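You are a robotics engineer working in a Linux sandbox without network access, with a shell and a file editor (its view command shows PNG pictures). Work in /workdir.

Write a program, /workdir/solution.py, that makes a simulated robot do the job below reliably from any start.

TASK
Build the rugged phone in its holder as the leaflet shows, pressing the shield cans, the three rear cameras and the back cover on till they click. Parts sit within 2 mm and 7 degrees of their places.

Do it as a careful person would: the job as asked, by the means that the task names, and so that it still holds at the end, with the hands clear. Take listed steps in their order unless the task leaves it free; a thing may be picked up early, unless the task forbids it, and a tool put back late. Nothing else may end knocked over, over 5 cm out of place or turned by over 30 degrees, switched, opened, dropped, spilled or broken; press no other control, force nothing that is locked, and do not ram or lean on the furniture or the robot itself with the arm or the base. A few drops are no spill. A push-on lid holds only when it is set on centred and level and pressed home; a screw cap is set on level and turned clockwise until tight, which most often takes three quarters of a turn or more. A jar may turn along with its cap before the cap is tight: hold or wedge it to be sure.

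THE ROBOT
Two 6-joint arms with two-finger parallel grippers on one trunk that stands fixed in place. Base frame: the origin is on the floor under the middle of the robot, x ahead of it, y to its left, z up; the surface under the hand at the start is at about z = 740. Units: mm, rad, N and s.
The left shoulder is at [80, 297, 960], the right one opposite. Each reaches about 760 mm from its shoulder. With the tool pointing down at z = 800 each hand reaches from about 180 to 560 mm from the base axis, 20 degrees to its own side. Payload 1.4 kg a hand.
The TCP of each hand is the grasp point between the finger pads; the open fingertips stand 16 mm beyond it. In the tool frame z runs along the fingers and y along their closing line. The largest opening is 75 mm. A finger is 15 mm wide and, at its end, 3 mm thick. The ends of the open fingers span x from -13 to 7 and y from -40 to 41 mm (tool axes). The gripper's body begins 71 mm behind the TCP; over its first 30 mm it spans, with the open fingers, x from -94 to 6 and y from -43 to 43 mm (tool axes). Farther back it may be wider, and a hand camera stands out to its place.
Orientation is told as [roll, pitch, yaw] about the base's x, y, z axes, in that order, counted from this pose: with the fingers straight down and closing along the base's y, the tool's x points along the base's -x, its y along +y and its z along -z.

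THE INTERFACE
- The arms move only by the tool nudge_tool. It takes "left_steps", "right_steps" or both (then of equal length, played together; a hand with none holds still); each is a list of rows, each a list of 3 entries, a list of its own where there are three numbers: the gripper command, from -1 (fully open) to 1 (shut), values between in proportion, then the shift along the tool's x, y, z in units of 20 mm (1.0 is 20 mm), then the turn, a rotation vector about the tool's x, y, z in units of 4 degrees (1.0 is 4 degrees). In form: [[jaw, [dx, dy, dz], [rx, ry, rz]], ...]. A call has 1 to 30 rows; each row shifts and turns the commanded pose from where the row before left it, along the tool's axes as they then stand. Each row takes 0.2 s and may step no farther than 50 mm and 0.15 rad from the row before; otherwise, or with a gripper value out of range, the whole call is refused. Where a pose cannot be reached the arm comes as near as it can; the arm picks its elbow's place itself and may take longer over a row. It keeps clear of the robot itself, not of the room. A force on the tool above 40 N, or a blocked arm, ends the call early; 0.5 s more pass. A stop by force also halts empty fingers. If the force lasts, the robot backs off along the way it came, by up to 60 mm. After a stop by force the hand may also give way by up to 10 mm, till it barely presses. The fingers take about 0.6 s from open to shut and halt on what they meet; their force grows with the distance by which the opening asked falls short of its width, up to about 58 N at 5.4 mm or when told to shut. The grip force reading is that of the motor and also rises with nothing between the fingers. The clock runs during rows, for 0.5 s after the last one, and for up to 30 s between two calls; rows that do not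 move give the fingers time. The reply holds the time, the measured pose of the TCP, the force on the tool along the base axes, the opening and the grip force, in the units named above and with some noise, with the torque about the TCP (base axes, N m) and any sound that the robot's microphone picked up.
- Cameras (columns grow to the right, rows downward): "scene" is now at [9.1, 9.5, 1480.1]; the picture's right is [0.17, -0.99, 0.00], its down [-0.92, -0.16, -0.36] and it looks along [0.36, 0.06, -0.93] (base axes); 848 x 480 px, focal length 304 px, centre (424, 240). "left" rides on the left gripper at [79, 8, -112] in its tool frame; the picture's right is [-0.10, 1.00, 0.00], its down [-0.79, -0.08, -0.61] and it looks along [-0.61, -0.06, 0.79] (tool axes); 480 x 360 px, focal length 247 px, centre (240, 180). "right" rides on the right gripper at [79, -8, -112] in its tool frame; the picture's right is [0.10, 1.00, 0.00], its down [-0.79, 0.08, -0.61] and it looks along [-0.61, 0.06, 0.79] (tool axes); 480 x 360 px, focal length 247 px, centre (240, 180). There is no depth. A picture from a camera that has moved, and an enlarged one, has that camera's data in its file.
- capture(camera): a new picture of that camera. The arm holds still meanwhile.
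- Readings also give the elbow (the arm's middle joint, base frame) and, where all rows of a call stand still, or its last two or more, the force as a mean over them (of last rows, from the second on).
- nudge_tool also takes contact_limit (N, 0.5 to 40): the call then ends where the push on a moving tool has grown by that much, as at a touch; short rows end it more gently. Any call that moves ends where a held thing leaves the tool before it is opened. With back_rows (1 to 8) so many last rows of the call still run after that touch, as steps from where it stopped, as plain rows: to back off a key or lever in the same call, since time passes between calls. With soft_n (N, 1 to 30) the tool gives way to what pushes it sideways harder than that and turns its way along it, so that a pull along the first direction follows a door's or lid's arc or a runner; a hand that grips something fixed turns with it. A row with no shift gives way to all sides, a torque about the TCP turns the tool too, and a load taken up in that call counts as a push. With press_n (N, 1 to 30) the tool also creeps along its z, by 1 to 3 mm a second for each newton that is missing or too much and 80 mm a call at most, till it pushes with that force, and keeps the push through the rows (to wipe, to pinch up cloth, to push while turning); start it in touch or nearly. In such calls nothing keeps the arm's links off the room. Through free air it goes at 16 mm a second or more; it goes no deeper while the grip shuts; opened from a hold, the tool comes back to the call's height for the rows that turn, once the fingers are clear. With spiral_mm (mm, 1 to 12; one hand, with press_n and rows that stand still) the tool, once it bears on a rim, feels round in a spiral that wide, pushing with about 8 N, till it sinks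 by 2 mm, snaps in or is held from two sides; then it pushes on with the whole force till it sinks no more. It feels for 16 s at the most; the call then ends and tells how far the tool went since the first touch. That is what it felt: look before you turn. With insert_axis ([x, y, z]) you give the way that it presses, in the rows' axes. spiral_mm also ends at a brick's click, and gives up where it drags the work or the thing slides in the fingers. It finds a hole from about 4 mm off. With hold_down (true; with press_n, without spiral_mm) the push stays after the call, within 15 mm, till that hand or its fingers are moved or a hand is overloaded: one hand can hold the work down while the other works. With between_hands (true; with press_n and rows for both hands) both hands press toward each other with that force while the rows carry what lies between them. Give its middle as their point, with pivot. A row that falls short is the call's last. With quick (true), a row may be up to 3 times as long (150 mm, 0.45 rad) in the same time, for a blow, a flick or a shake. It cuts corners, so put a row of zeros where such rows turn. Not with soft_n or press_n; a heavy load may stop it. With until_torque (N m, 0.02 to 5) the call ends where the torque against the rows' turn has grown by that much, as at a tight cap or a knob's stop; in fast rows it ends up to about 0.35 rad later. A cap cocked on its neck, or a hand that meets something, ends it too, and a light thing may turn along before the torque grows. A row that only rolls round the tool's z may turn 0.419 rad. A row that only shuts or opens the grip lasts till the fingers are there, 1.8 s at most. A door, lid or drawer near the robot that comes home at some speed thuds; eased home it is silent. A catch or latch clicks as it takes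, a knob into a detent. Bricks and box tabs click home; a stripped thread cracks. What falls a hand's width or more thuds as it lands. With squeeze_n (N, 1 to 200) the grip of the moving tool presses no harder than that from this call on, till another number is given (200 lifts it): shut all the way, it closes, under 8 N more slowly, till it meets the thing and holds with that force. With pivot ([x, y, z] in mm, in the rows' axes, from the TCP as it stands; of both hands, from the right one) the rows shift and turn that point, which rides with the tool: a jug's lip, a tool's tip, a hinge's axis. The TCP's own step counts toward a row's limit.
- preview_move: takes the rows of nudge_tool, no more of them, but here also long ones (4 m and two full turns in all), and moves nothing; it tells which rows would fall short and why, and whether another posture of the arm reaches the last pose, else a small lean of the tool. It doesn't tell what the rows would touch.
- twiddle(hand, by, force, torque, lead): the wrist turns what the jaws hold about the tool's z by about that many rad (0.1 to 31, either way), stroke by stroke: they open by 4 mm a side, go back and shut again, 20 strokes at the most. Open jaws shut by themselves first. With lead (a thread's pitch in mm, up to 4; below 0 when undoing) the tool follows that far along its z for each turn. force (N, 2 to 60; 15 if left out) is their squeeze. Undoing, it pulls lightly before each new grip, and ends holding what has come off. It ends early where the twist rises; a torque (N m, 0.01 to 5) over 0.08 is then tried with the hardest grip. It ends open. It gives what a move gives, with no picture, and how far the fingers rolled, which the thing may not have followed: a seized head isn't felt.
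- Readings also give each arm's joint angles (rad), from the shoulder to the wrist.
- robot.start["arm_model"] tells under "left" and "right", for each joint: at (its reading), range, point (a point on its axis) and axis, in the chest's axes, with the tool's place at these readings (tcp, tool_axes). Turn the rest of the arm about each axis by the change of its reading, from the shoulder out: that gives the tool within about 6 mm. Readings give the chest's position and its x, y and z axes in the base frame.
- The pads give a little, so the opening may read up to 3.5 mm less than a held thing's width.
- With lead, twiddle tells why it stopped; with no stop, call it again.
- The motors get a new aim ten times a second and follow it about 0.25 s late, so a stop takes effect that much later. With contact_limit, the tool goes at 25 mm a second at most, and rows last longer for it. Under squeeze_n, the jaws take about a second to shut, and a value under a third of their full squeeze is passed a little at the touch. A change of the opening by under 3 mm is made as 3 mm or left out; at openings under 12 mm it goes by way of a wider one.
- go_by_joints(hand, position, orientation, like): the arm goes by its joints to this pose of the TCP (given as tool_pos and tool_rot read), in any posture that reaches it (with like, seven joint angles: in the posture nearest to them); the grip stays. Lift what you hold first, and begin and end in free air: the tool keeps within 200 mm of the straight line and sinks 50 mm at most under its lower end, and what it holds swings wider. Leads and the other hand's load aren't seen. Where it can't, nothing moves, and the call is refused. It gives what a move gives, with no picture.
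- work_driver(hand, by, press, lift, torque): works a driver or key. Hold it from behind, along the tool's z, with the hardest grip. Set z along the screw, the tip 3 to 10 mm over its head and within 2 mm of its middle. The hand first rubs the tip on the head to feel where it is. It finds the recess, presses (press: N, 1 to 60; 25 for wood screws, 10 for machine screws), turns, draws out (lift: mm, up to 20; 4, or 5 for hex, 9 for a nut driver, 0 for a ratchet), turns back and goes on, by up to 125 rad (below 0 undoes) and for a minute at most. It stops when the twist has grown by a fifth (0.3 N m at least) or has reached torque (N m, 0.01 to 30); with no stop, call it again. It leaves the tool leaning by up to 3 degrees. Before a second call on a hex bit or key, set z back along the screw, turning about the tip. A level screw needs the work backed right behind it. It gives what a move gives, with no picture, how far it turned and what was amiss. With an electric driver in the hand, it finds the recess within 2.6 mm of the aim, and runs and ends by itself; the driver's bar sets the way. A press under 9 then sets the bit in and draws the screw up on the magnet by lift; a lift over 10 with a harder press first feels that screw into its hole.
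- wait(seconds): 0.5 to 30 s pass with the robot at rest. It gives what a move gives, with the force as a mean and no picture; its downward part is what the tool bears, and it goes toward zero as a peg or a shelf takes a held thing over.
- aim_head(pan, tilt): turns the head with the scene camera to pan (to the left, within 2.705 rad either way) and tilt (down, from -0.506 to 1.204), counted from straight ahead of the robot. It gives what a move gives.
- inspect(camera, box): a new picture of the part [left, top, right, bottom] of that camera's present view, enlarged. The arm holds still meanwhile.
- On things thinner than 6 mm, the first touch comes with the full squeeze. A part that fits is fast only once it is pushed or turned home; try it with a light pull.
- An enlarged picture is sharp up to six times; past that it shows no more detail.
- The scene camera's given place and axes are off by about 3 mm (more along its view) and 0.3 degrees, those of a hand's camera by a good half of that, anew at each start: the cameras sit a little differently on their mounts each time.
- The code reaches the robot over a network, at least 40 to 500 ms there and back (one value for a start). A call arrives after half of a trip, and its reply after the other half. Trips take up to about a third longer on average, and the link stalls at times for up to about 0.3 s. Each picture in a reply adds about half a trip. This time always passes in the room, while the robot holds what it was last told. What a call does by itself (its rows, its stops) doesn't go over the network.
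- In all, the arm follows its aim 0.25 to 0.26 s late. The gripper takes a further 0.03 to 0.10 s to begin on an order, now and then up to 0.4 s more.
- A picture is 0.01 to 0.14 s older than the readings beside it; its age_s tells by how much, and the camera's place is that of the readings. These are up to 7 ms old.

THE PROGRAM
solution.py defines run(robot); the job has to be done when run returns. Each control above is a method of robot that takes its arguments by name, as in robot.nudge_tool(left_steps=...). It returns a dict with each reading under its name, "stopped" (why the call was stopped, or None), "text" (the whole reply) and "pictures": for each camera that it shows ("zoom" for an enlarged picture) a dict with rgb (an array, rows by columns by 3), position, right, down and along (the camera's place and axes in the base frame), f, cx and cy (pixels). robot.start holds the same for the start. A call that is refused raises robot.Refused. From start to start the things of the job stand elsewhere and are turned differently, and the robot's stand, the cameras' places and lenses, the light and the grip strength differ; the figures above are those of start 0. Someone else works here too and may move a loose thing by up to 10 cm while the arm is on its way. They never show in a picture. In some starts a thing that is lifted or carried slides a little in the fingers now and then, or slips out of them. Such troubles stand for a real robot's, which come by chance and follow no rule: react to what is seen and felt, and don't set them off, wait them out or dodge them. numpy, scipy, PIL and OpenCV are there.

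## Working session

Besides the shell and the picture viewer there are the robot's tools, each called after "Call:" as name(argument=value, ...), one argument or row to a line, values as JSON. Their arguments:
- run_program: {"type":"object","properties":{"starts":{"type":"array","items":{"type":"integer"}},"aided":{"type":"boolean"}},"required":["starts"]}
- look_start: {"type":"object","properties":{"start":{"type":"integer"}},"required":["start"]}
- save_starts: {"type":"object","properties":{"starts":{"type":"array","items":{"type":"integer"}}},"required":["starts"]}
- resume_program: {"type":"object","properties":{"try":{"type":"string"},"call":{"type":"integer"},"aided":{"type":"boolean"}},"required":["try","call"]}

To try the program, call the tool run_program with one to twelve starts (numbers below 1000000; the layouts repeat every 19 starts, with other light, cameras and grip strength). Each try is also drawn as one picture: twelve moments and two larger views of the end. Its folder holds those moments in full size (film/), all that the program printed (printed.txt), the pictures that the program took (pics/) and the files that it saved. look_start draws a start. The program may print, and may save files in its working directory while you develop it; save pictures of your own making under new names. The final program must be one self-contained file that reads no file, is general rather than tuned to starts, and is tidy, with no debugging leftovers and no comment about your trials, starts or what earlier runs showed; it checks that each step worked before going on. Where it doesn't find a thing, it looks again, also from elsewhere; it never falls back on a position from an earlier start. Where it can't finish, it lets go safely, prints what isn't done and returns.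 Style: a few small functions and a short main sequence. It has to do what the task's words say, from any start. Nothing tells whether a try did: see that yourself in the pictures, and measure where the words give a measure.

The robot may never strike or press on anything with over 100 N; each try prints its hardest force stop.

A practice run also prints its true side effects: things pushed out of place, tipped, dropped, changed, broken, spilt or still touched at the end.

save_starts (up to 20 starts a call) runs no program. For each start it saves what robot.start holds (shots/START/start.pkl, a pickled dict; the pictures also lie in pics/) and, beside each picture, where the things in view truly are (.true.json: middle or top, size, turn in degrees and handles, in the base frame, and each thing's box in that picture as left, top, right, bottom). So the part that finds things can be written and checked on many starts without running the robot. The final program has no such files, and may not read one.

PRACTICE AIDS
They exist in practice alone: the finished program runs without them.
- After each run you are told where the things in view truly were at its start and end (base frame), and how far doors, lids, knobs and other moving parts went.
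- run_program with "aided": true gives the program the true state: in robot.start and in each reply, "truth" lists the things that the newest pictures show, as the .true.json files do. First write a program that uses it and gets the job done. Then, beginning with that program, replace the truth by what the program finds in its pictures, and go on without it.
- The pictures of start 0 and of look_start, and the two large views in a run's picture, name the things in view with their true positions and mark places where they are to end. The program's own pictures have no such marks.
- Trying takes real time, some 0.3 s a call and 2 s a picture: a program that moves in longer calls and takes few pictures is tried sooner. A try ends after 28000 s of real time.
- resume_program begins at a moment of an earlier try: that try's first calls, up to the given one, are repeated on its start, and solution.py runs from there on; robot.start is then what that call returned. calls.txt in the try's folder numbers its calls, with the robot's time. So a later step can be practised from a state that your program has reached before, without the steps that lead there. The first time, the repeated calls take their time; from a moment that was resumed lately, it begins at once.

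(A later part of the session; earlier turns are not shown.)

```bash
cd /workdir && cat src/d_vision.py
```

```text
# ---------------------------------------------------------------- seeing

FOCUS, FAR = 150, 3000


class View:
    """A picture with its camera's pose in the mat frame, and a mask of what the hand doesn't hide."""

    def __init__(self, picture, T, enlarged=False):
        self.rgb, self.f, self.T, self.enlarged = picture['rgb'].astype(np.float32), picture['f'], T, enlarged
        self.centre = np.array([picture['cx'], picture['cy']]) - 0.5
        self.free = np.ones(self.rgb.shape[:2], np.uint8)

    def pixels(self, points):
        p = carry(inv(self.T), points)
        return self.centre + self.f * p[..., :2] / np.maximum(p[..., 2:], 1)

    def rays(self, uv):
        return unit(np.c_[(uv - self.centre) / self.f, np.ones(len(uv))]) @ self.T[:3, :3].T

    def shows(self, uv):
        size = np.array(self.free.shape[::-1])
        at = np.clip(uv, 0, size - 1).astype(int)
        return ((uv > 3) & (uv < size - 4)).all(1) & (self.free[at[:, 1], at[:, 0]] > 0)

    def sample(self, uv):
        return cv2.remap(self.rgb, uv.astype(np.float32), None, cv2.INTER_LINEAR, borderMode=cv2.BORDER_REPLICATE)


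def camera_pose(picture):
    axes = np.column_stack([picture['right'], picture['down'], picture['along']])
    return pose(picture['position'], Rotation.from_matrix(axes).as_matrix())


def cast(things, eye, rays):
    """How far each ray goes among the things, given as (solids, pose), and the colour that it meets."""
    depth, colour = np.full(len(rays), 1e4), np.tile(np.array(TABLE, float), (len(rays), 1))
    for solids, T in things:
        solids, o, d = np.asarray(solids), carry(inv(T), eye), rays @ T[:3, :3] + 1e-9
        low = np.c_[solids[:, :2] - solids[:, 2:4], solids[:, 4]] - o
        high = np.c_[solids[:, :2] + solids[:, 2:4], solids[:, 5]] - o
        middle, reach = (low + high) / 2, np.linalg.norm(high - low, axis=1) / 2
        r, s = np.nonzero((d @ middle.T) ** 2 > (middle ** 2).sum(1) - reach ** 2)
        a, b = low[s] / d[r], high[s] / d[r]
        enter, leave = np.minimum(a, b), np.maximum(a, b)
        k = solids[s, 6] >= solids[s, 2:4].max(1)
        dk, mk = d[r[k], :2], middle[s[k], :2]
        dd = (dk ** 2).sum(1)
        along = (dk * mk).sum(1) / dd
        half = along ** 2 - ((mk ** 2).sum(1) - solids[s[k], 2] ** 2) / dd
        half = np.sign(half) * np.sqrt(np.abs(half))
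        enter[k, :2], leave[k, :2] = (along - half)[:, None], (along + half)[:, None]
        t = enter.max(1)
        hits = np.flatnonzero((t < leave.min(1)) & (t > 0) & (t < depth[r]))
        hits = hits[np.argsort(-t[hits])]
        depth[r[hits]] = t[hits]
        colour[r[hits]] = np.where((enter[hits, 2] >= t[hits])[:, None], solids[s[hits], 7:10], solids[s[hits], 10:13])
    return depth, colour


def rims(solids, eye, spacing):
    """Points and directions along the rims of the solids, and up the flanks of tall round ones."""
    out = []
    for index, (x, y, hx, hy, z0, z1, corner) in enumerate(np.asarray(solids)[:, :7]):
        if corner >= max(hx, hy):
            a = np.linspace(0, 2 * np.pi, max(10, int(2 * np.pi * hx / spacing)), endpoint=False)
            n = np.c_[np.cos(a), np.sin(a)]
            xy = n * hx + (x, y)
            across = unit(np.array([y - eye[1], eye[0] - x]))
            out += [[[*((x, y) + s * hx * across), z, 0, 0, 1, index]] for s in (-1, 1) for z in np.arange(z0 + 2.5, z1 - 1, spacing)]
        else:
            xs, ys = ((np.arange(k) + 0.5) / k * 2 * h - h for h in (hx - corner, hy - corner)
                      for k in [int(2 * h / spacing + 0.5) or 1])
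            xy = np.vstack([np.c_[0 * ys + s * hx, ys] for s in (-1, 1)] + [np.c_[xs, 0 * xs + s * hy] for s in (-1, 1)]) + (x, y)
            n = np.repeat([[-1, 0], [1, 0], [0, -1], [0, 1]], [len(ys)] * 2 + [len(xs)] * 2, 0)
        rows = np.c_[xy, np.full(len(xy), z1), -n[:, 1], n[:, 0], np.zeros(len(xy)), np.full(len(xy), index)]
        out.append(rows)
        if z1 - z0 > 0.5:
            out.append(rows[((eye[:2] - xy) * n).sum(1) > 0] - (0, 0, z1 - z0, 0, 0, 0, 0))
    return np.vstack(out)


class Edges:
    """The edge points of some things that a view should show, with the change of colour across each."""

    def __init__(self, view, things, others=(), grid=False, gap=5):
        eye, rows = view.T[:3, 3], []
        for number, (solids, T) in enumerate(things):
            solids = np.asarray(solids)
            distance = max(np.linalg.norm(T[:3, 3] - eye) if solids[:, 2].max() < 100 else eye[2], 120)
            r = rims(solids, carry(inv(T), eye), gap * distance / view.f)
            rows.append(np.c_[carry(T, r[:, :3]), r[:, 3:6] @ T[:3, :3].T, r[:, 6], np.full(len(r), number)])
        if grid:
            rows.append([[x, y + 10, 0, 0, 1, 0, -1, -1] for x in GRID_X for y in GRID_Y[:-1]]
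                        + [[x + 10, y, 0, 1, 0, 0, -2, -1] for x in GRID_X[:-1] for y in GRID_Y])
        rows = np.vstack(rows)
        rows = rows[view.shows(view.pixels(rows[:, :3]))]
        uv = view.pixels(rows[:, :3])
        tangent = view.pixels(rows[:, :3] + rows[:, 3:6]) - uv
        normal = unit(tangent)[:, ::-1] * (1, -1)
        depth, colour = cast([*things, *others], eye, view.rays(np.vstack([uv, uv + 1.5 * normal, uv - 1.5 * normal])))
        n, line = len(rows), rows[:, 6] < 0
        change = colour[n:2 * n] - colour[2 * n:]
        change[line] = 20
        keep = (depth[:n] > np.linalg.norm(rows[:, :3] - eye, axis=1) - 0.3) & (np.linalg.norm(change, axis=1) > 30)
        self.view, self.points, self.normal, self.change, self.line = view, rows[keep, :3], normal[keep], change[keep], line[keep]
        self.rows, self.length = rows[keep], np.linalg.norm(tangent[keep], axis=1)

    def responses(self, reach):
        """How much the picture looks like each edge (0 to 1), at every half pixel across it."""
        uv, across = self.view.pixels(self.points), np.arange(-2 * reach - 4, 2 * reach + 5) / 2
        middle = uv[:, None] + self.normal[:, None] * across[:, None]
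        along = self.normal[:, ::-1] * (1, -1) * np.where(self.line, 1.5 * self.length, 1)[:, None]
        profile = np.mean([self.view.sample(middle + k * along[:, None]) for k in (-2, -1, 0, 1, 2)], 0)
        profile = np.einsum('nkc,nc->nk', profile, unit(self.change))
        slope = (profile[:, 6:-2] - profile[:, 2:-6]) / (0.5 * np.linalg.norm(self.change, axis=1)[:, None])
        ridge = (profile[:, 4:-4] - np.maximum(profile[:, 8:], profile[:, :-8])) / 5
        value = np.maximum(np.where(self.line[:, None], ridge, slope), 0)
        return value / (value + 0.5)


def peaks(response, expected, width):
    """The likeliest place of each edge near where it is expected, in pixels, and its strength."""
    reach = (response.shape[1] - 1) / 4
    across = np.arange(1, response.shape[1] - 1) / 2 - reach
    a, b, c = response[:, :-2], response[:, 1:-1], response[:, 2:]
    score = b * ((b >= a) & (b > c)) * np.exp(-0.5 * ((across - expected[:, None]) / width) ** 2)
    row, k = np.arange(len(b)), score.argmax(1)
    a, b, c = a[row, k], b[row, k], c[row, k]
    return across[k] + np.clip(0.25 * (c - a) / (2 * b - a - c + 1e-6), -0.3, 0.3), b * (score[row, k] > 0)


def slopes(edges, frame):
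    """Pixels that each edge point moves across its edge for a small step, in the frame's axes, of what it is on."""
    view = edges.view
    p = carry(inv(view.T), edges.points)
    g = np.c_[edges.normal, -(edges.normal * p[:, :2]).sum(1) / p[:, 2]] * view.f / p[:, 2:]
    g = g @ view.T[:3, :3].T @ frame[:3, :3]
    return np.c_[g, np.cross(carry(inv(frame), edges.points), g)]


def fit(edge_sets, frame, spread, reach, centre=np.zeros(6)):
    """The small step that lays the edges on the pictures' own, given its expected size along and about the frame's axes.

    Also gives the share of the edges that is then found, and the step's covariance.
    """
    J = np.vstack([slopes(e, frame) for e in edge_sets])
    prior = np.diag(1 / np.square(np.r_[spread[:3], np.radians(spread[3:])]))
    if len(J) < 8:
        return np.zeros(6), 0.0, np.linalg.inv(prior)
    response = np.vstack([e.responses(reach) for e in edge_sets if len(e.points)])
    step = np.zeros(6)
    for width in np.geomspace(reach / 1.5, 0.7, 9):
        found, strength = peaks(response, J @ step, 1.5 * width)
        weight = strength ** 2 / (1 + ((found - J @ step) / width) ** 2) ** 2 / (0.5 + width ** 2)
        H = J.T @ (J * weight[:, None]) + prior
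        step = np.linalg.solve(H, J.T @ (weight * found) + prior @ centre)
    return step, np.mean((strength > 0.35) & (np.abs(found - J @ step) < 1.2)), np.linalg.inv(H)


def gradients(view, shrink):
    """The picture's colour slopes along columns and rows, smaller and with strong edges toned down."""
    small = cv2.GaussianBlur(cv2.resize(view.rgb, None, fx=1 / shrink, fy=1 / shrink, interpolation=cv2.INTER_AREA), (0, 0), 0.9)
    g = np.array([cv2.Sobel(small, -1, 1, 0), cv2.Sobel(small, -1, 0, 1)]) / 8
    free = cv2.resize(view.free, small.shape[1::-1], interpolation=cv2.INTER_NEAREST)
    return g * (free / (np.sqrt((g ** 2).sum((0, 3))) + 12))[..., None].astype(np.float32)


def slide(edges, reach, shrink=2, slopes_seen=None):
    """The shift in the picture, up to reach pixels, at which the edges match best, and how well (0 to 1)."""
    g = gradients(edges.view, shrink) if slopes_seen is None else slopes_seen
    k = ~edges.line
    if k.sum() < 8:
        return np.zeros(2), 0.0
    at = np.rint((edges.view.pixels(edges.points[k]) + 0.5) / shrink - 0.5).astype(int)
    low, size, pad = at.min(0), np.ptp(at, axis=0) + 1, int(reach / shrink) + 1
    score = 0
    for axis in (0, 1):
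        template = np.zeros((size[1], size[0], 3), np.float32)
        np.add.at(template, (at[:, 1] - low[1], at[:, 0] - low[0]), unit(edges.change[k]) * edges.normal[k, axis, None])
        padded = cv2.copyMakeBorder(g[axis], pad, pad, pad, pad, cv2.BORDER_CONSTANT)
        window = padded[low[1]:low[1] + size[1] + 2 * pad, low[0]:low[0] + size[0] + 2 * pad]
        score = score + cv2.matchTemplate(window, template, cv2.TM_CCORR)
    _, best, _, where = cv2.minMaxLoc(score)
    return (np.array(where) - pad) * float(shrink), best / k.sum()


def place_camera(views, things, others, reach, spread=(20, 20, 20, 5, 5, 5), rounds=(8, 4, 3)):
    """Corrects the pose that the views share, by the things of known place.

    Gives the share of their edges that is found, and the covariance of the point in focus.
    """
    def move(T):
        for view in views:
            view.T = T

    first = views[0]
    if reach:
        shift, _ = slide(Edges(first, things, others), reach)
        move(first.T @ pose(rotation=Rotation.from_rotvec(np.array([shift[1], -shift[0], 0]) / first.f).as_matrix()))
    for width in rounds:
        frame = first.T @ pose((0, 0, FOCUS))
        step, share, cov = fit([Edges(v, things, others, grid=width < 5) for v in views], frame, spread, width)
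        move(frame @ inv(step_pose(step)) @ pose((0, 0, -FOCUS)))
    return share, cov


def locate(solids, guess, views, others, spread, reach=0, axes=np.eye(4)):
    """The pose of a thing near a guess, and the share of its edges that is found there.

    spread: the expected error along and about the axes, which are fixed to the thing.
    reach: how many mm it may lie aside in the enlarged views.
    """
    frame = guess @ axes
    if reach:
        middle = carry(inv(axes), (0, 0, np.asarray(solids)[:, 5].mean()))
        rows, shifts = [np.diag(0.3 / np.array(spread[:3]))], [np.zeros(3)]
        for view in [view for view in views if view.enlarged]:
            uv = view.pixels(carry(frame, middle + np.eye(4, 3)))
            rows.append((uv[:3] - uv[3]).T)
            shifts.append(slide(Edges(view, [(solids, guess)], others), reach * np.abs(rows[-1]).max())[0])
        frame = frame @ pose(np.linalg.lstsq(np.vstack(rows), np.concatenate(shifts))[0])
    start = frame
    for width in (14, 8, 4, 3)[reach < 7:]:
        edge_sets = [Edges(view, [(solids, frame @ inv(axes))], others) for view in views]
        step, share, _ = fit(edge_sets, frame, spread, width, step_of(inv(frame) @ start))
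        frame = frame @ step_pose(step)
    return frame @ inv(axes), share


def tones(rgb):
    """Colours as numbers whose distance counts hue more than shade."""
    logs = np.log(rgb + 15)
    return logs - 0.7 * logs.mean(-1, keepdims=True)


def oddness(view, things, step):
    """At every so many pixels: how far the picture's colour is from what the things should show there, and that colour."""
    uv = np.moveaxis(np.indices(view.free.shape)[::-1, ::step, ::step], 0, 2)
    depth, colour = cast(things, view.T[:3, 3], view.rays(uv.reshape(-1, 2)))
    colour, free = colour.reshape(*uv.shape[:2], 3), view.free[::step, ::step] > 0
    gap = tones(cv2.blur(view.rgb, (3, 3))[::step, ::step]) - tones(colour)
    known = free & (depth.reshape(free.shape) < FAR)
    light = np.median(gap[known if known.any() else free], 0)
    return np.linalg.norm(gap - light, axis=2) * free, colour


def evidence(solids, T, views, others):
    """Whether the colours of the views speak for a thing at a pose (up to 1) or against it (down to -1)."""
    sums = np.zeros(2)
    for view in views:
        (absent, plain), (present, painted) = (oddness(view, things, 5) for things in (others, [*others, (solids, T)]))
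        sums += [odd[(plain != painted).any(2)].sum() for odd in (absent, present)]
    return (sums[0] - sums[1]) / (sums.sum() + 1e-9)


def from_above(middle, radius, scale):
    """An empty view of a square round a point from far above, with so many pixels to a mm."""
    size = 2 * int(radius * scale)
    return View({'rgb': np.zeros((size, size, 3)), 'f': FAR * scale, 'cx': size / 2, 'cy': size / 2},
                pose(np.add(middle, (0, 0, FAR)), turn('x', 180)))


def search(solids, view, known, middle, radius, scale, step):
    """The best match for a thing that lies level with a point and within a radius of it: its score and pose.

    What the known things explain is left out, and so is all that lies far off the mat. step: the degrees between the turns tried.
    """
    top = np.add(middle, (0, 0, np.median(np.asarray(solids)[:, 5])))
    blank, seen = from_above(top, radius, scale), from_above(top, radius, scale)
    rays = seen.rays(np.indices(seen.free.shape)[::-1].reshape(2, -1).T)
    points = (seen.T[:3, 3] - rays * FAR / rays[:, 2:]).reshape(*seen.free.shape, 3)
    maps = view.pixels(points).astype(np.float32)
    seen.rgb, seen.free = view.sample(maps), cv2.remap(view.free, maps, None, cv2.INTER_NEAREST)
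    if known:
        odd = np.clip(oddness(view, known, 2)[0] / 0.25 - 0.8, 0, 1).astype(np.float32)
        odd = cv2.dilate(cv2.erode(odd, np.ones((2, 2)), anchor=(0, 0)), np.ones((6, 6)))
        near = (np.abs(points - MAT_MIDDLE)[..., :2] < np.add(MAT_SHAPE[0][2:4], (45, 80))).all(2)
        seen.free = seen.free * near * cv2.remap(odd, maps / 2, None, cv2.INTER_LINEAR)
    slopes_seen, found = gradients(seen, 1), []
    for yaw in range(-180, 180, step):
        T = flat(*middle, yaw)
        shift, score = slide(Edges(blank, [(solids, T)], [(MAT_SHAPE, pose(middle))] * bool(known), gap=2), radius * scale, 1, slopes_seen)
        found.append((score, pose((shift[0] / scale, -shift[1] / scale, 0)) @ T))
    return max(found, key=lambda match: match[0])


def fingertip(view):
    """The middle of the last 6 square mm of the finger that an enlarged view shows against the mat."""
    crop = np.s_[95:265, 150:330]
    blue, free = cv2.GaussianBlur(view.rgb[..., 2] - view.rgb[..., 0], (0, 0), 1.5)[crop], view.free[crop] > 0
    dark = blue < 0.5 * np.median(blue[free])
    labels = cv2.connectedComponents(dark.astype(np.uint8))[1]
    finger = labels == np.bincount(labels[dark & ~free], minlength=2).argmax()
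    top = finger.any(1).argmax()
    column = int(np.flatnonzero(finger[top]).mean())
    window = np.zeros_like(finger)
    window[max(top - 15, 0):top + 45, max(column - 45, 0):column + 45] = True
    near = cv2.dilate(finger.astype(np.uint8), np.ones((9, 9))) > 0
    finger = window & near & (blue < (np.median(blue[window & ~near]) + np.median(blue[window & finger])) / 2)
    counts = finger.sum(1)
    weight = finger * np.clip((6 * (view.f / FOCUS) ** 2 - np.cumsum(counts) + counts) / np.maximum(counts, 1), 0, 1)[:, None]
    return (np.indices(finger.shape)[::-1] * weight).sum((1, 2)) / (weight.sum() + 1e-9) + (crop[1].start, crop[0].start)
```

```bash
cd /workdir && cat src/e_arm.py src/f_plan.py
```

```text
# ---------------------------------------------------------------- arms
# A hand's pose has its origin between the ends of the fingers, y along the closing line, z up the fingers and
# x away from its camera.

UPRIGHT = np.diag([-1.0, 1.0, -1.0])
TIPS = pose((2, 0, 16), UPRIGHT)
JOINTS = [0, 1, 3, 4, 5, 6]
STIFFNESS = np.array([80, 80, 80, 10, 10, 10]) * 1000.0
FRICTION = np.array([0.0045, 0.013, 0.009, 0.007, 0.0085, 0.005])
SLACK, BENT, CARRY, NEAR = 0.0025, 0.42, 48, 340
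# A finger's sections: height, the far edge's x and the thickness.
FINGER = np.array([[0, 8, 3.2], [20, 26, 7.5], [60, 67, 24], [75, 80, 27]])
# The front edge of the plate that the arms stand on, in the base frame.
PLATE = np.array([163, 0, 856])
FINGERTIPS = np.array([[-4, -39.35, 0.65], [-4, 39.35, 0.65]])


class Failed(Exception):
    """A step didn't work."""


class Stopped(Failed):
    """The robot ended a move early."""


class Lost(Failed):
    """A part isn't where it was."""


def hand_pose(p, yaw, tilt):
    return pose(p, turn('yz', -tilt, yaw))


class Chain:
    """The joints and links of one arm, in the base frame."""

    def __init__(self, start, side):
        model, chest = start['arm_model'][side], np.array(start['chest position'])
        self.at, self.range = np.array(model['at'])[JOINTS], np.array(model['range'])[JOINTS].T + [[0.02], [-0.02]]
        self.range[0, 2] = BENT
        self.points, self.axes = np.array(model['point'])[JOINTS] + chest, unit(np.array(model['axis'])[JOINTS])
        self.home = pose(model['tcp'] + chest, Rotation.from_matrix(np.transpose(model['tool_axes'])).as_matrix()) @ TIPS

    def forward(self, q):
        """The hand's poses and Jacobians for rows of joint angles."""
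        q = np.atleast_2d(q)
        spins = Rotation.from_rotvec(((q - self.at)[..., None] * self.axes).reshape(-1, 3)).as_matrix().reshape(-1, 6, 3, 3)
        T, axes, points = np.tile(np.eye(4), (len(q), 1, 1)), np.zeros((len(q), 6, 3)), np.zeros((len(q), 6, 3))
        for j in range(6):
            axes[:, j], points[:, j] = T[:, :3, :3] @ self.axes[j], T[:, :3, :3] @ self.points[j] + T[:, :3, 3]
            T[:, :3, :3] = T[:, :3, :3] @ spins[:, j]
            T[:, :3, 3] = points[:, j] - T[:, :3, :3] @ self.points[j]
        T = T @ self.home
        return T, np.concatenate([np.cross(axes, T[:, None, :3, 3] - points), axes], 2).mT

    def inverse(self, T, q=None, rounds=20, offsets=0):
        """Joint angles for the hand's poses, and by how many mm each falls short."""
        T, scale = np.reshape(T, (-1, 4, 4)), np.array([1, 1, 1, 200, 200, 200])
        if q is None:
            bearing = np.arctan2(*(T[:, :2, 3] - self.points[0, :2]).T[::-1])
            roll = (np.arctan2(-T[:, 0, 1], T[:, 1, 1]) - bearing + np.pi) % (2 * np.pi) - np.pi
            q = np.c_[-bearing, np.tile([0.8, 1.3, 1.0, 1.57], (len(T), 1)), roll]
        q = np.atleast_2d(q)
        for _ in range(rounds):
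            now, J = self.forward(q + offsets)
            gap = scale * np.c_[T[:, :3, 3] - now[:, :3, 3], Rotation.from_matrix(T[:, :3, :3] @ now[:, :3, :3].mT).as_rotvec()]
            J, step = J * scale[:, None], 0 * q
            for _ in range(2):
                J = J * ~((q <= self.range[0]) & (step < 0) | (q >= self.range[1]) & (step > 0))[:, None]
                step = np.linalg.solve(J.mT @ J + 4 * np.eye(6), J.mT @ gap[..., None])[..., 0]
            q = np.clip(q + step / np.maximum(1, np.abs(step).max(1, keepdims=True) / 0.3), *self.range)
        return q, np.linalg.norm(gap, axis=1)


class Arm(Chain):
    """One arm: its readings, what has been learnt about their errors, and moves that allow for its friction."""

    def __init__(self, robot, side):
        super().__init__(robot.start, side)
        self.robot, self.side, self.jaw = robot, side, 75.0
        self.parked = self.calibrated = self.snapped = False
        # The readings' errors: six joint offsets, the sag of three joints under load, and the mat's place and turn.
        self.errors, self.cov = np.zeros(13), np.diag(np.r_[[0.04] * 6, [0.015] * 3, 8, 8, 6, 0.6] ** 2)
        # How far each joint trails its command: whichever way it moves, and on top of that against its motion.
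        self.drag, self.drag_cov = np.c_[np.zeros(6), FRICTION], np.tile(np.diag([0.005, 0.002]) ** 2, (6, 1, 1))
        self.q = np.array(robot.start[side + '_joint angles'])[JOINTS]
        self.turret = self.q[0]
        self.note(robot.start)
        self.aim, self.command = self.reading, self.q
        self.camera = self.mount = inv(self.reading) @ camera_pose(robot.start['pictures'][side])
        self.reset()

    def note(self, reply):
        """Takes in the readings of a reply."""
        self.reply, self.width, self.force = reply, reply[self.side + '_width'], np.array(reply[self.side + '_force'])
        axes = Rotation.from_euler('xyz', reply[self.side + '_tool_rot']).as_matrix() @ UPRIGHT
        self.snapped |= 'snap' in reply['text'] or 'click' in reply['text']
        self.reading = pose(reply[self.side + '_tool_pos'], axes) @ TIPS
        q = self.inverse(self.reading, np.array(reply[self.side + '_joint angles'])[JOINTS], 2)[0][0]
        moved, self.q = np.abs(q - self.q).sum(), q
        self.turret = np.clip(self.turret, q[0] - SLACK, q[0] + SLACK)
        self.cov[:6, :6] += np.eye(6) * 0.002 ** 2 * min(moved, 1)
        self.drag_cov[:, 0, 0] += np.array([0.001, 0.003, 0.003, 0.003, 0.002, 0.001]) ** 2 * moved ** 2 + 0.0003 ** 2

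    def offsets(self, q, errors):
        return errors[:6] + np.r_[0, errors[6:9], 0, 0] * self.forward(q)[1][:, 2] / 300

    def pose(self, change=0):
        """Where the hand truly is, in the mat frame."""
        errors = self.errors + change
        return inv(flat(*errors[9:])) @ self.forward(np.r_[self.turret, self.q[1:]] + self.offsets(self.q, errors))[0][0]

    def angles(self, targets):
        """What the joints read with the hand at poses in the mat frame, and by how many mm each falls short."""
        targets = flat(*self.errors[9:]) @ targets
        q = self.inverse(targets, rounds=12)[0]
        offsets = self.offsets(q - self.errors[:6], self.errors)
        return self.inverse(targets, q - offsets, 6, offsets)

    def reach(self, target):
        q, short = self.angles(target)
        if short[0] > 1:
            raise Failed('a pose is out of reach')
        return q[0]

    def learn(self, seen, cov):
        """Corrects the errors by the camera's pose as a picture shows it."""
        ahead = self.mount @ pose((0, 0, FOCUS))
        back = inv(self.pose() @ ahead)
        H = np.transpose([step_of(back @ self.pose(d * 1e-5) @ ahead) / 1e-5 for d in np.eye(13)])
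        gain = self.cov @ H.T @ np.linalg.inv(H @ self.cov @ H.T + cov)
        self.errors = self.errors + gain @ step_of(back @ seen @ pose((0, 0, FOCUS)))
        self.cov = self.cov - gain @ H @ self.cov
        self.cov = (self.cov + self.cov.T) / 2

    def row(self, start, end, share=1.0):
        """The robot's row for a share of the way from one aim to another."""
        step = share * step_of(TIPS @ inv(start) @ end @ inv(TIPS))
        return [float(np.clip(1 - self.jaw / 37.5, -1, 1)), list(step[:3] / 20), list(np.degrees(step[3:]) / 4)]

    def send(self, commands, **options):
        """Moves through the commanded joint angles, one row each, or more where the steps are long."""
        rows = []
        for aim in self.forward(np.clip(commands, *self.range))[0]:
            step = step_of(TIPS @ inv(self.aim) @ aim @ inv(TIPS))
            for k in range(int(max(np.linalg.norm(step[:3]) / 45, np.linalg.norm(step[3:]) / 0.14)) + 1, 0, -1):
                rows.append(self.row(self.aim, aim, 1 / k))
                self.aim = self.aim @ inv(TIPS) @ step_pose(np.r_[np.multiply(rows[-1][1], 20), np.radians(rows[-1][2]) * 4]) @ TIPS
        self.command = commands[-1]
        for first in range(0, len(rows), 30):
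            self.note(self.robot.nudge_tool(**{self.side + '_steps': rows[first:first + 30]}, **options))
            why = self.reply['stopped'] or ('out of reach' in self.reply['text'] and 'the arm fell short')
            if why:
                say('STOP', why, self.force, self.width, self.reply['text'].splitlines()[-1][:200])
                self.aim, self.command = self.reading, self.q + self.drag[:, 0]
                self.reset()
                raise Stopped(why)

    def reset(self):
        """Sets the robot's own aim to the command anew: the two drift apart over many moves."""
        command = np.clip(self.command, *self.range)
        aim = self.forward(command)[0][0]
        tool = aim @ inv(TIPS)
        with suppress(self.robot.Refused):
            self.note(self.robot.go_by_joints(hand=self.side, position=list(tool[:3, 3]), like=list(np.insert(command, 2, 0)),
                                              orientation=list(Rotation.from_matrix(tool[:3, :3] @ UPRIGHT).as_euler('xyz'))))
            self.aim = aim

    def trailed(self, command, way):
        """Learns from how far the joints have stayed behind a command after a free move the given ways."""
        H = np.c_[np.ones(6), way]
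        PH = np.einsum('jab,jb->ja', self.drag_cov, H)
        gain = PH / ((PH * H).sum(1) + 0.003 ** 2)[:, None]
        self.drag += gain * np.clip(command - self.q - (self.drag * H).sum(1), -0.012, 0.012)[:, None]
        self.drag_cov -= gain[:, :, None] * PH[:, None]

    def rise(self, q):
        """Joint steps that raise the fingertips by 1 mm, with every joint in motion so that none sticks."""
        J = self.forward(q)[1][0]
        return np.linalg.solve(np.vstack([J[:3], np.eye(6)[[0, 2, 5]]]), [0, 0, 1, 0.0008, -0.0016, 0.0006])

    def column(self, q, heights, way=-1):
        """Commands that go down (-1) or up (1) through the given heights above the joint angles."""
        up = self.rise(q)
        return q + self.drag[:, 0] + way * self.drag[:, 1] * np.sign(up) + np.outer(heights, up)

    def bearing(self, q, forces):
        """Commands that press straight down from the joint angles with the given forces."""
        return self.column(q, [0]) - np.outer(forces, self.forward(q)[1][0, 2] / STIFFNESS)

    def miss(self, target):
        """How far the fingertips are from a pose: ahead, along the closing line and above it."""
        return (self.pose() - target)[:3, 3] @ turn('z', np.degrees(np.arctan2(-target[0, 1], target[1, 1])))

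    def come_down(self, target, height=20, before=None):
        """Comes straight down to a pose in free air from above it."""
        q = self.reach(target) - np.r_[SLACK, np.zeros(5)]
        if before is None:
            before = self.column(self.q, np.array([0.15, 0.4, 0.8]) * max(target[2, 3] + height - self.pose()[2, 3], 0), 1)
        commands = [*before, *self.column(q, height * np.array([1, 1, 0.6, 0.3, 0.12, 0.04, 0]))]
        self.send([*commands, commands[-1], q + self.drag[:, 0]])
        self.trailed(commands[-1], -np.sign(self.rise(q)))
        self.turret = self.q[0] + SLACK

    def settle(self, target, tolerance, tries=4):
        """Comes down to a pose anew, so many times at most, till it is met. Tells whether no move was needed."""
        for count in range(tries):
            say('    settle', count, self.miss(target))
            if (np.abs(self.miss(target)) < tolerance).all():
                return not count
            self.come_down(target)
        return False

    def bear(self, target, force):
        """Sinks onto a pose from a little above it and bears on it with a force."""
        q = self.reach(target) - np.r_[SLACK, np.zeros(5)]
        self.send([*self.column(q, self.miss(target)[2] * np.array([0.85, 0.6, 0.35, 0.15, 0.05, 0])),
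                   *self.bearing(q, force * np.array([0.1, 0.25, 0.5, 0.75, 1, 1]))])
        self.turret = self.q[0] + SLACK

    def push(self, force):
        """Presses straight down from where the fingers bear, up to a force, and eases off again."""
        with suppress(Stopped):
            self.send(self.bearing(self.q, 4 + (force - 4) * np.r_[1:9, 8, 8, 6, 4, 2, 0] / 8))
        say('  press', self.side, force, self.snapped, self.force)

    def lift(self, height):
        """Goes straight up."""
        self.send(self.column(self.q, [0, 3, min(8, height), height, height], 1))

    def meets_body(self, commands):
        """Asks the robot whether its own body is in the way of the commands."""
        aims = [self.aim, *self.forward(np.clip(commands, *self.range))[0]]
        return min(aim[0, 3] for aim in aims) < NEAR and 'body' in self.robot.preview_move(
            **{self.side + '_steps': [self.row(start, end) for start, end in zip(aims, aims[1:])]})['text']

    def route(self, target, level=CARRY):
        """Commands that lead round the robot's body to a level above a pose, and that level's height. None if there is no such way."""
        q, height = self.reach(target), max(20, level - target[2, 3])
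        ends = np.array([self.command, self.column(q, [height])[0]])
        places = self.forward(ends)[0][:, :3, 3]
        count = int(max(np.linalg.norm(places[1] - places[0]) / 22, np.abs(ends[1] - ends[0]).max() / 0.09)) + 2
        share = (1 - np.cos(np.pi * np.arange(1, count) / count))[:, None] / 2
        path = ends[0] + share * (ends[1] - ends[0])
        poses = self.forward(path)[0]
        for bulge in (0, 40, 90):
            poses[:, :3, 3] = places[0] + share * (places[1] - places[0]) + np.sqrt(np.sin(np.pi * share)) * (bulge, 0, 0)
            path = self.inverse(poses, path, 6)[0]
            if not self.meets_body([*path[::count // 24 + 1], *self.column(q, [height, 0])]):
                return path, height
            say('    body', self.side, bulge, target[:3, 3], round(yaw_of(target)), round(lean_of(target)))
        return None

    def can_go(self, target):
        """Whether there is a way to a pose, with some room to spare toward the robot."""
        with suppress(Failed):
            return (flat(*self.errors[9:]) @ target)[0, 3] > NEAR or self.route(pose((-8, 0, -6)) @ target) is not None
        return False

    def go(self, target, level=CARRY):
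        """Goes up to a level, over to a pose and down to it."""
        self.parked = False
        if self.pose()[2, 3] < level - 3:
            self.lift(level - self.pose()[2, 3])
        self.reset()
        route = self.route(target, level)
        if route is None:
            raise Failed("the robot's body is in the way")
        self.come_down(target, route[1], route[0])

    def park(self):
        if not self.parked:
            self.go(inv(flat(*self.errors[9:])) @ hand_pose((250, 400 if self.side == 'left' else -400, 950), 0, 0))
        self.parked = True

    def grip(self, jaw, **options):
        self.jaw = jaw
        self.send([self.command] * 2, **options)

    def view(self, box=None):
        """A new picture of the hand's camera, or of a part of its view, with the fingers and the robot's plate masked."""
        if box is None:
            picture = self.robot.capture(camera=self.side)['pictures'][self.side]
        else:
            picture = self.robot.inspect(camera=self.side, box=[float(b) for b in box])['pictures']['zoom']
        view = View(picture, self.mount, box is not None)
        for s in SIDES:
            corners = np.array([[(x, s * (self.width / 2 + y), z) for x in (-5.3, far) for y in (-0.2, thick + 1)] for z, far, thick in FINGER])
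            for k in range(len(FINGER) - 1):
                outline = cv2.convexHull(np.rint(view.pixels(corners[k:k + 2].reshape(-1, 3))).astype(np.int32))
                cv2.fillConvexPoly(view.free, outline, 0)
        view.free[max(0, int(view.pixels(np.array([-5, 40, 74]))[1])):] = 0
        view.T = self.pose() @ self.mount
        eye = flat(*self.errors[9:]) @ view.T
        if eye[2, 3] > PLATE[2]:
            normal = np.cross(PLATE + (8, 0, 0) - eye[:3, 3], (0, 1, 0)) @ eye[:3, :3]
            v, u = np.indices(view.free.shape)
            view.free[normal[0] * (u - view.centre[0]) + normal[1] * (v - view.centre[1]) + normal[2] * view.f < 0] = 0
        view.free = cv2.erode(view.free, np.ones((7, 7), np.uint8))
        return view

    def calibrate(self):
        """Corrects the camera's mount by where it shows the open fingertips against the mat. Tells whether that worked."""
        rays = []
        for point in FINGERTIPS:
            middle = View(self.robot.start['pictures'][self.side], self.mount).pixels(point)
            view = self.view(np.r_[middle - (40, 30), middle + (40, 30)])
            view.T = self.mount
            rays.append(view.rays(fingertip(view)[None])[0])
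        across = np.eye(3) - np.einsum('ka,kb->kab', rays, rays)
        eye = np.linalg.lstsq(np.vstack(across), np.einsum('kab,kb->ka', across, FINGERTIPS).ravel())[0]
        miss = np.abs(np.einsum('kab,kb->ka', across, FINGERTIPS - eye)).max()
        say('tips', self.side, round(miss, 3), eye - self.camera[:3, 3])
        if miss < 0.4 and np.linalg.norm(eye - self.camera[:3, 3]) < 9:
            self.mount, self.calibrated = pose(eye, self.mount[:3, :3]), True
            self.cov[:6, :6] += np.eye(6) * 0.01 ** 2
        return self.calibrated

    def look(self, things, others=(), close=None):
        """Looks, finds the hand's true pose by the things of known place, and gives the views.

        close: a point in the mat frame and the size in mm of what is to be seen enlarged round it.
        """
        views = [self.view()]
        guess, best = views[0].T, (0, None, None)
        for reach, roll in ((0, 0), (40, 0), (60, 4), (60, -4), (60, 8), (60, -8)):
            views[0].T = guess @ inv(self.mount) @ flat(0, 0, 0, roll) @ self.mount
            best = max(best, (*place_camera(views, things, others, reach), views[0].T), key=lambda b: b[0])
            if best[0] > 0.6:
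                break
        share, cov, views[0].T = best
        self.share = [share]
        if share < 0.4:
            say('NO BEARINGS', share)
            raise Failed('the hand camera finds no bearings')
        if close is not None:
            point, size = close
            half = np.clip(size / 2 * views[0].f / np.linalg.norm(point - guess[:3, 3]), 40, 200) * np.array([1, 0.75])
            middle = np.clip(views[0].pixels(point), half, (480, 360) - half)
            views.append(self.view(np.r_[middle - half, middle + half]))
            views[1].T = views[0].T
            # The phone has some play in its holder, so the holder doesn't count for the close look.
            things, holder = ([thing for thing in things if (thing[0] is HOLDER) == wanted] for wanted in (False, True))
            share, cov = place_camera(views, things, [*others, *holder], 0, rounds=(8, 5, 3))
            self.share += [share]
        self.learn(views[0].T, 4 * cov + np.diag([0.03] * 3 + [0.0008] * 3) ** 2)
        for view in views:
            view.T = self.pose() @ self.mount
        return views


# ---------------------------------------------------------------- planning

TILTS = np.arange(-30, 41, 5)
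GAPS = (22, 12, 8, 5, 3.5)
SPOTS = np.array([(x, y, 0.0) for x in range(-200, 81, 20) for y in range(-320, 321, 20)])


def above(T, height):
    return pose((0, 0, height)) @ T


def extent(name):
    """A part's size along x and y, and its height."""
    solids = np.asarray(SHAPES[name])
    return np.r_[2 * (np.abs(solids[:, :2]) + solids[:, 2:4]).max(0), solids[:, 5].max()]


def patch(size, step):
    """Points all over a rectangle round the origin."""
    return np.array([(x, y, 0) for x in np.linspace(-size[0] / 2, size[0] / 2, int(size[0] / step) + 2)
                     for y in np.linspace(-size[1] / 2, size[1] / 2, int(size[1] / step) + 2)])


def heights(things, points):
    """The top of whatever stands under each point."""
    top = np.full(len(points), -8.0)
    for solids, T in things:
        local = carry(inv(T), points)
        solids = np.asarray(solids)
        solids = solids[((solids[:, :2] + solids[:, 2:4] > local[:, :2].min(0)) & (solids[:, :2] - solids[:, 2:4] < local[:, :2].max(0))).all(1)]
        beyond = np.maximum(np.abs(local[:, None, :2] - solids[:, :2]) - solids[:, 2:4] + solids[:, 6:7], 0)
        inside = np.linalg.norm(beyond, axis=2) <= solids[:, 6]
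        top = np.maximum(top, np.where(inside, points[:, 2:] + solids[:, 5] - local[:, 2:], -8).max(1, initial=-8))
    return top


def bare(things, points, overhang=0):
    """Whether only the mat lies under the points, or the table up to so many mm beside the mat."""
    return (np.abs(points - MAT_MIDDLE)[:, :2] < np.add(MAT_SHAPE[0][2:4], overhang)).all() and heights(things, points).max() < 0.5


def overlap(things, hand, width, gap):
    """How much higher the hand has to be for its fingers to clear the things while they open from a width by a gap."""
    points = []
    for z in (0, 1.5, 3, 5, 8, 12):
        far, thick = (np.interp(z, FINGER[:, 0], FINGER[:, k]) for k in (1, 2))
        points += [(x, s * (width / 2 + y), z) for x in np.linspace(-5.5, far + 0.5, 9) for s in SIDES
                   for y in np.linspace(0.4, thick + gap / 2 + 0.3, 7)]
    points = carry(hand, points)
    return (heights(things, points) - points[:, 2]).max()


def strain(arm, hands):
    """What it costs an arm to work at each of the poses: infinite where it can't."""
    q, short = arm.angles(np.array(hands))
    room = np.minimum(q - arm.range[0], arm.range[1] - q)
    # How far ahead of the robot the camera and the gripper's body stay.
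    ahead = (flat(*arm.errors[9:]) @ np.array(hands) @ np.transpose([(-77, 0, 128, 1), (78, 0, 100, 1)]))[:, 0].min(1)
    cost = (np.maximum(0.35 - room, 0) * (1, 1, 20, 10, 10, 5)).sum(1) + 0.05 * np.maximum(230 - ahead, 0)
    return np.where((short < 0.5) & (room.min(1) > 0.1) & (ahead > 100), cost, np.inf)


class Grip:
    """A way to hold a part: the arm, the hand's pose and its level axes in the part's frame, the part's width there, and the cost."""

    def __init__(self, arm, name, yaw, tilt, shift):
        _, _, widths, low = PARTS[name]
        self.arm, self.name, self.yaw, self.tilt, self.width = arm, name, yaw, tilt, widths[int(yaw % 180 == 0)]
        # The fingertips' lowest corner, and how far from the part's middle it goes for the pads to bear evenly.
        corner, ahead = (-5, -np.interp(tilt, (0, 10, 20, 35), (6.5, 5, 3.5, 2))) if tilt >= 0 else (8, 7 + 0.28 * tilt)
        self.axes = flat(0, 0, low, yaw) @ pose((-shift, 0, 0))
        self.hand = self.axes @ hand_pose((ahead, 0, 0), 0, tilt) @ pose((-corner, 0, 0))
        self.cost, self.gaps, self.held = ((tilt - 7) / 14) ** 2 + (shift / 20) ** 2, [GAPS[0], GAPS[1]], None

    def make_room(self, ends, things):
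        """Chooses how far to open at the source (0) and the goal (1), and holds higher where the fingers need it."""
        raised = 0
        for end, T in ends.items():
            # At the goal the fingers may come to rest on firm things; else they have to clear everything.
            near = [(solids, above(at, -1.1 if end and any(solids is firm for firm in FIRM) else 0.3))
                    for solids, at in (*things, (SHAPES[self.name], T))]
            options = [(max(overlap(near, T @ self.hand, self.width, gap - 2 * end), 0), gap) for gap in np.minimum(GAPS[end:], 75 - self.width)]
            lift, self.gaps[end] = min(options, key=lambda option: 6 * option[0] + (15, 6)[end] / option[1])
            raised, self.cost = max(raised, lift), self.cost + (15, 6)[end] / self.gaps[end] - 0.5
        self.hand, self.cost = above(self.hand, raised), self.cost + 6 * raised if raised < 1.2 else np.inf


def best_grip(arm, name, yaw, ends, things):
    """The best grip of an arm on a part from one side, for its source (0), its goal (1) or both."""
    grips = [Grip(arm, name, yaw, tilt, shift) for tilt in TILTS for shift in ((0, 18) if name in LONG else (0,))]
    for grip, cost in zip(grips, sum(strain(arm, [T @ grip.hand for grip in grips]) for T in ends.values())):
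        grip.cost += cost
    best, least = None, np.inf
    for grip in sorted(grips, key=lambda grip: grip.cost):
        if grip.cost < least:
            grip.make_room(ends, things)
        if grip.cost < least and (0 not in ends or arm.can_go(ends[0] @ grip.hand)):
            best, least = grip, grip.cost
    return best


def good_grips(arms, name, ends, things):
    """The best grips on a part from its different sides, the best of all first."""
    yaws = [yaw for yaw in range(0, 360, 30 if name in ROUND else 90) if PARTS[name][2][yaw % 180 == 0]]
    return sorted(filter(None, (best_grip(arm, name, yaw, ends, things) for arm in arms for yaw in yaws)), key=lambda grip: grip.cost)[:6]


def stopover(arms, name, grips, near, goal, things):
    """The cost, the one of the grips, and the free place on the mat near a point that are best for taking a part on to its goal."""
    size = extent(name)[:2] + 24
    spots = sorted(SPOTS[::2], key=lambda spot: np.linalg.norm(spot - near) + np.linalg.norm(spot - goal[:3, 3]))
    spots = [spot for spot in spots if bare(things, spot + patch([size.min()] * 2, 7))][:24]
    places = [T for spot in spots for yaw in range(0, 360, 15) for T in [flat(*spot, yaw)] if bare(things, carry(T, patch(size, 7)), size.max() / 4)]
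    legs = [grips, good_grips(arms, name, {1: goal}, things)]
    if not (places and all(legs)):
        return np.inf, None, None
    first, second = (np.array([grip.cost + strain(grip.arm, [T @ grip.hand for T in places]) for grip in leg]) for leg in legs)
    costs = first + second.min(0)
    grip, place = np.unravel_index(costs.argmin(), costs.shape)
    return costs.min(), grips[grip], places[place]


def plan(arms, name, source, goal, things, aside=False):
    """The grip for a part and where to put it: at its goal, or at a stopover if that is asked for or no one grip does well at both ends."""
    best = [(np.inf, None, None)] if aside else [(grip.cost, grip, goal) for grip in good_grips(arms, name, {0: source, 1: goal}, things)]
    if not best or best[0][0] > 4 and (aside or name not in THIN):
        cost, grip, place = stopover(arms, name, good_grips(arms, name, {0: source}, things), source[:3, 3], goal, things)
        best.append((cost + 3, grip, place))
    cost, grip, place = min(best, key=lambda option: option[0])
    if cost == np.inf:
        raise Failed('no grip suits the ' + name)
    return grip, place


def best_hand(arms, point, spot, tilts=TILTS):
    """The arm and the hand's pose that best bring a spot of the hand's frame to a point."""
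    turns = np.array([(yaw, tilt) for yaw in range(-180, 180, 15) for tilt in tilts])
    hands = [hand_pose(point, yaw, tilt) @ pose(np.negative(spot)) for yaw, tilt in turns]
    costs = np.array([strain(arm, hands) + (((turns - (0, 8)) / (150, 9)) ** 2).sum(1) for arm in arms])
    for arm, hand in zip(*np.unravel_index(np.argsort(costs, axis=None)[:40], costs.shape)):
        if costs[arm, hand] < np.inf and arms[arm].can_go(hands[hand]):
            return arms[arm], hands[hand]
    raise Failed('a place is out of reach')
```

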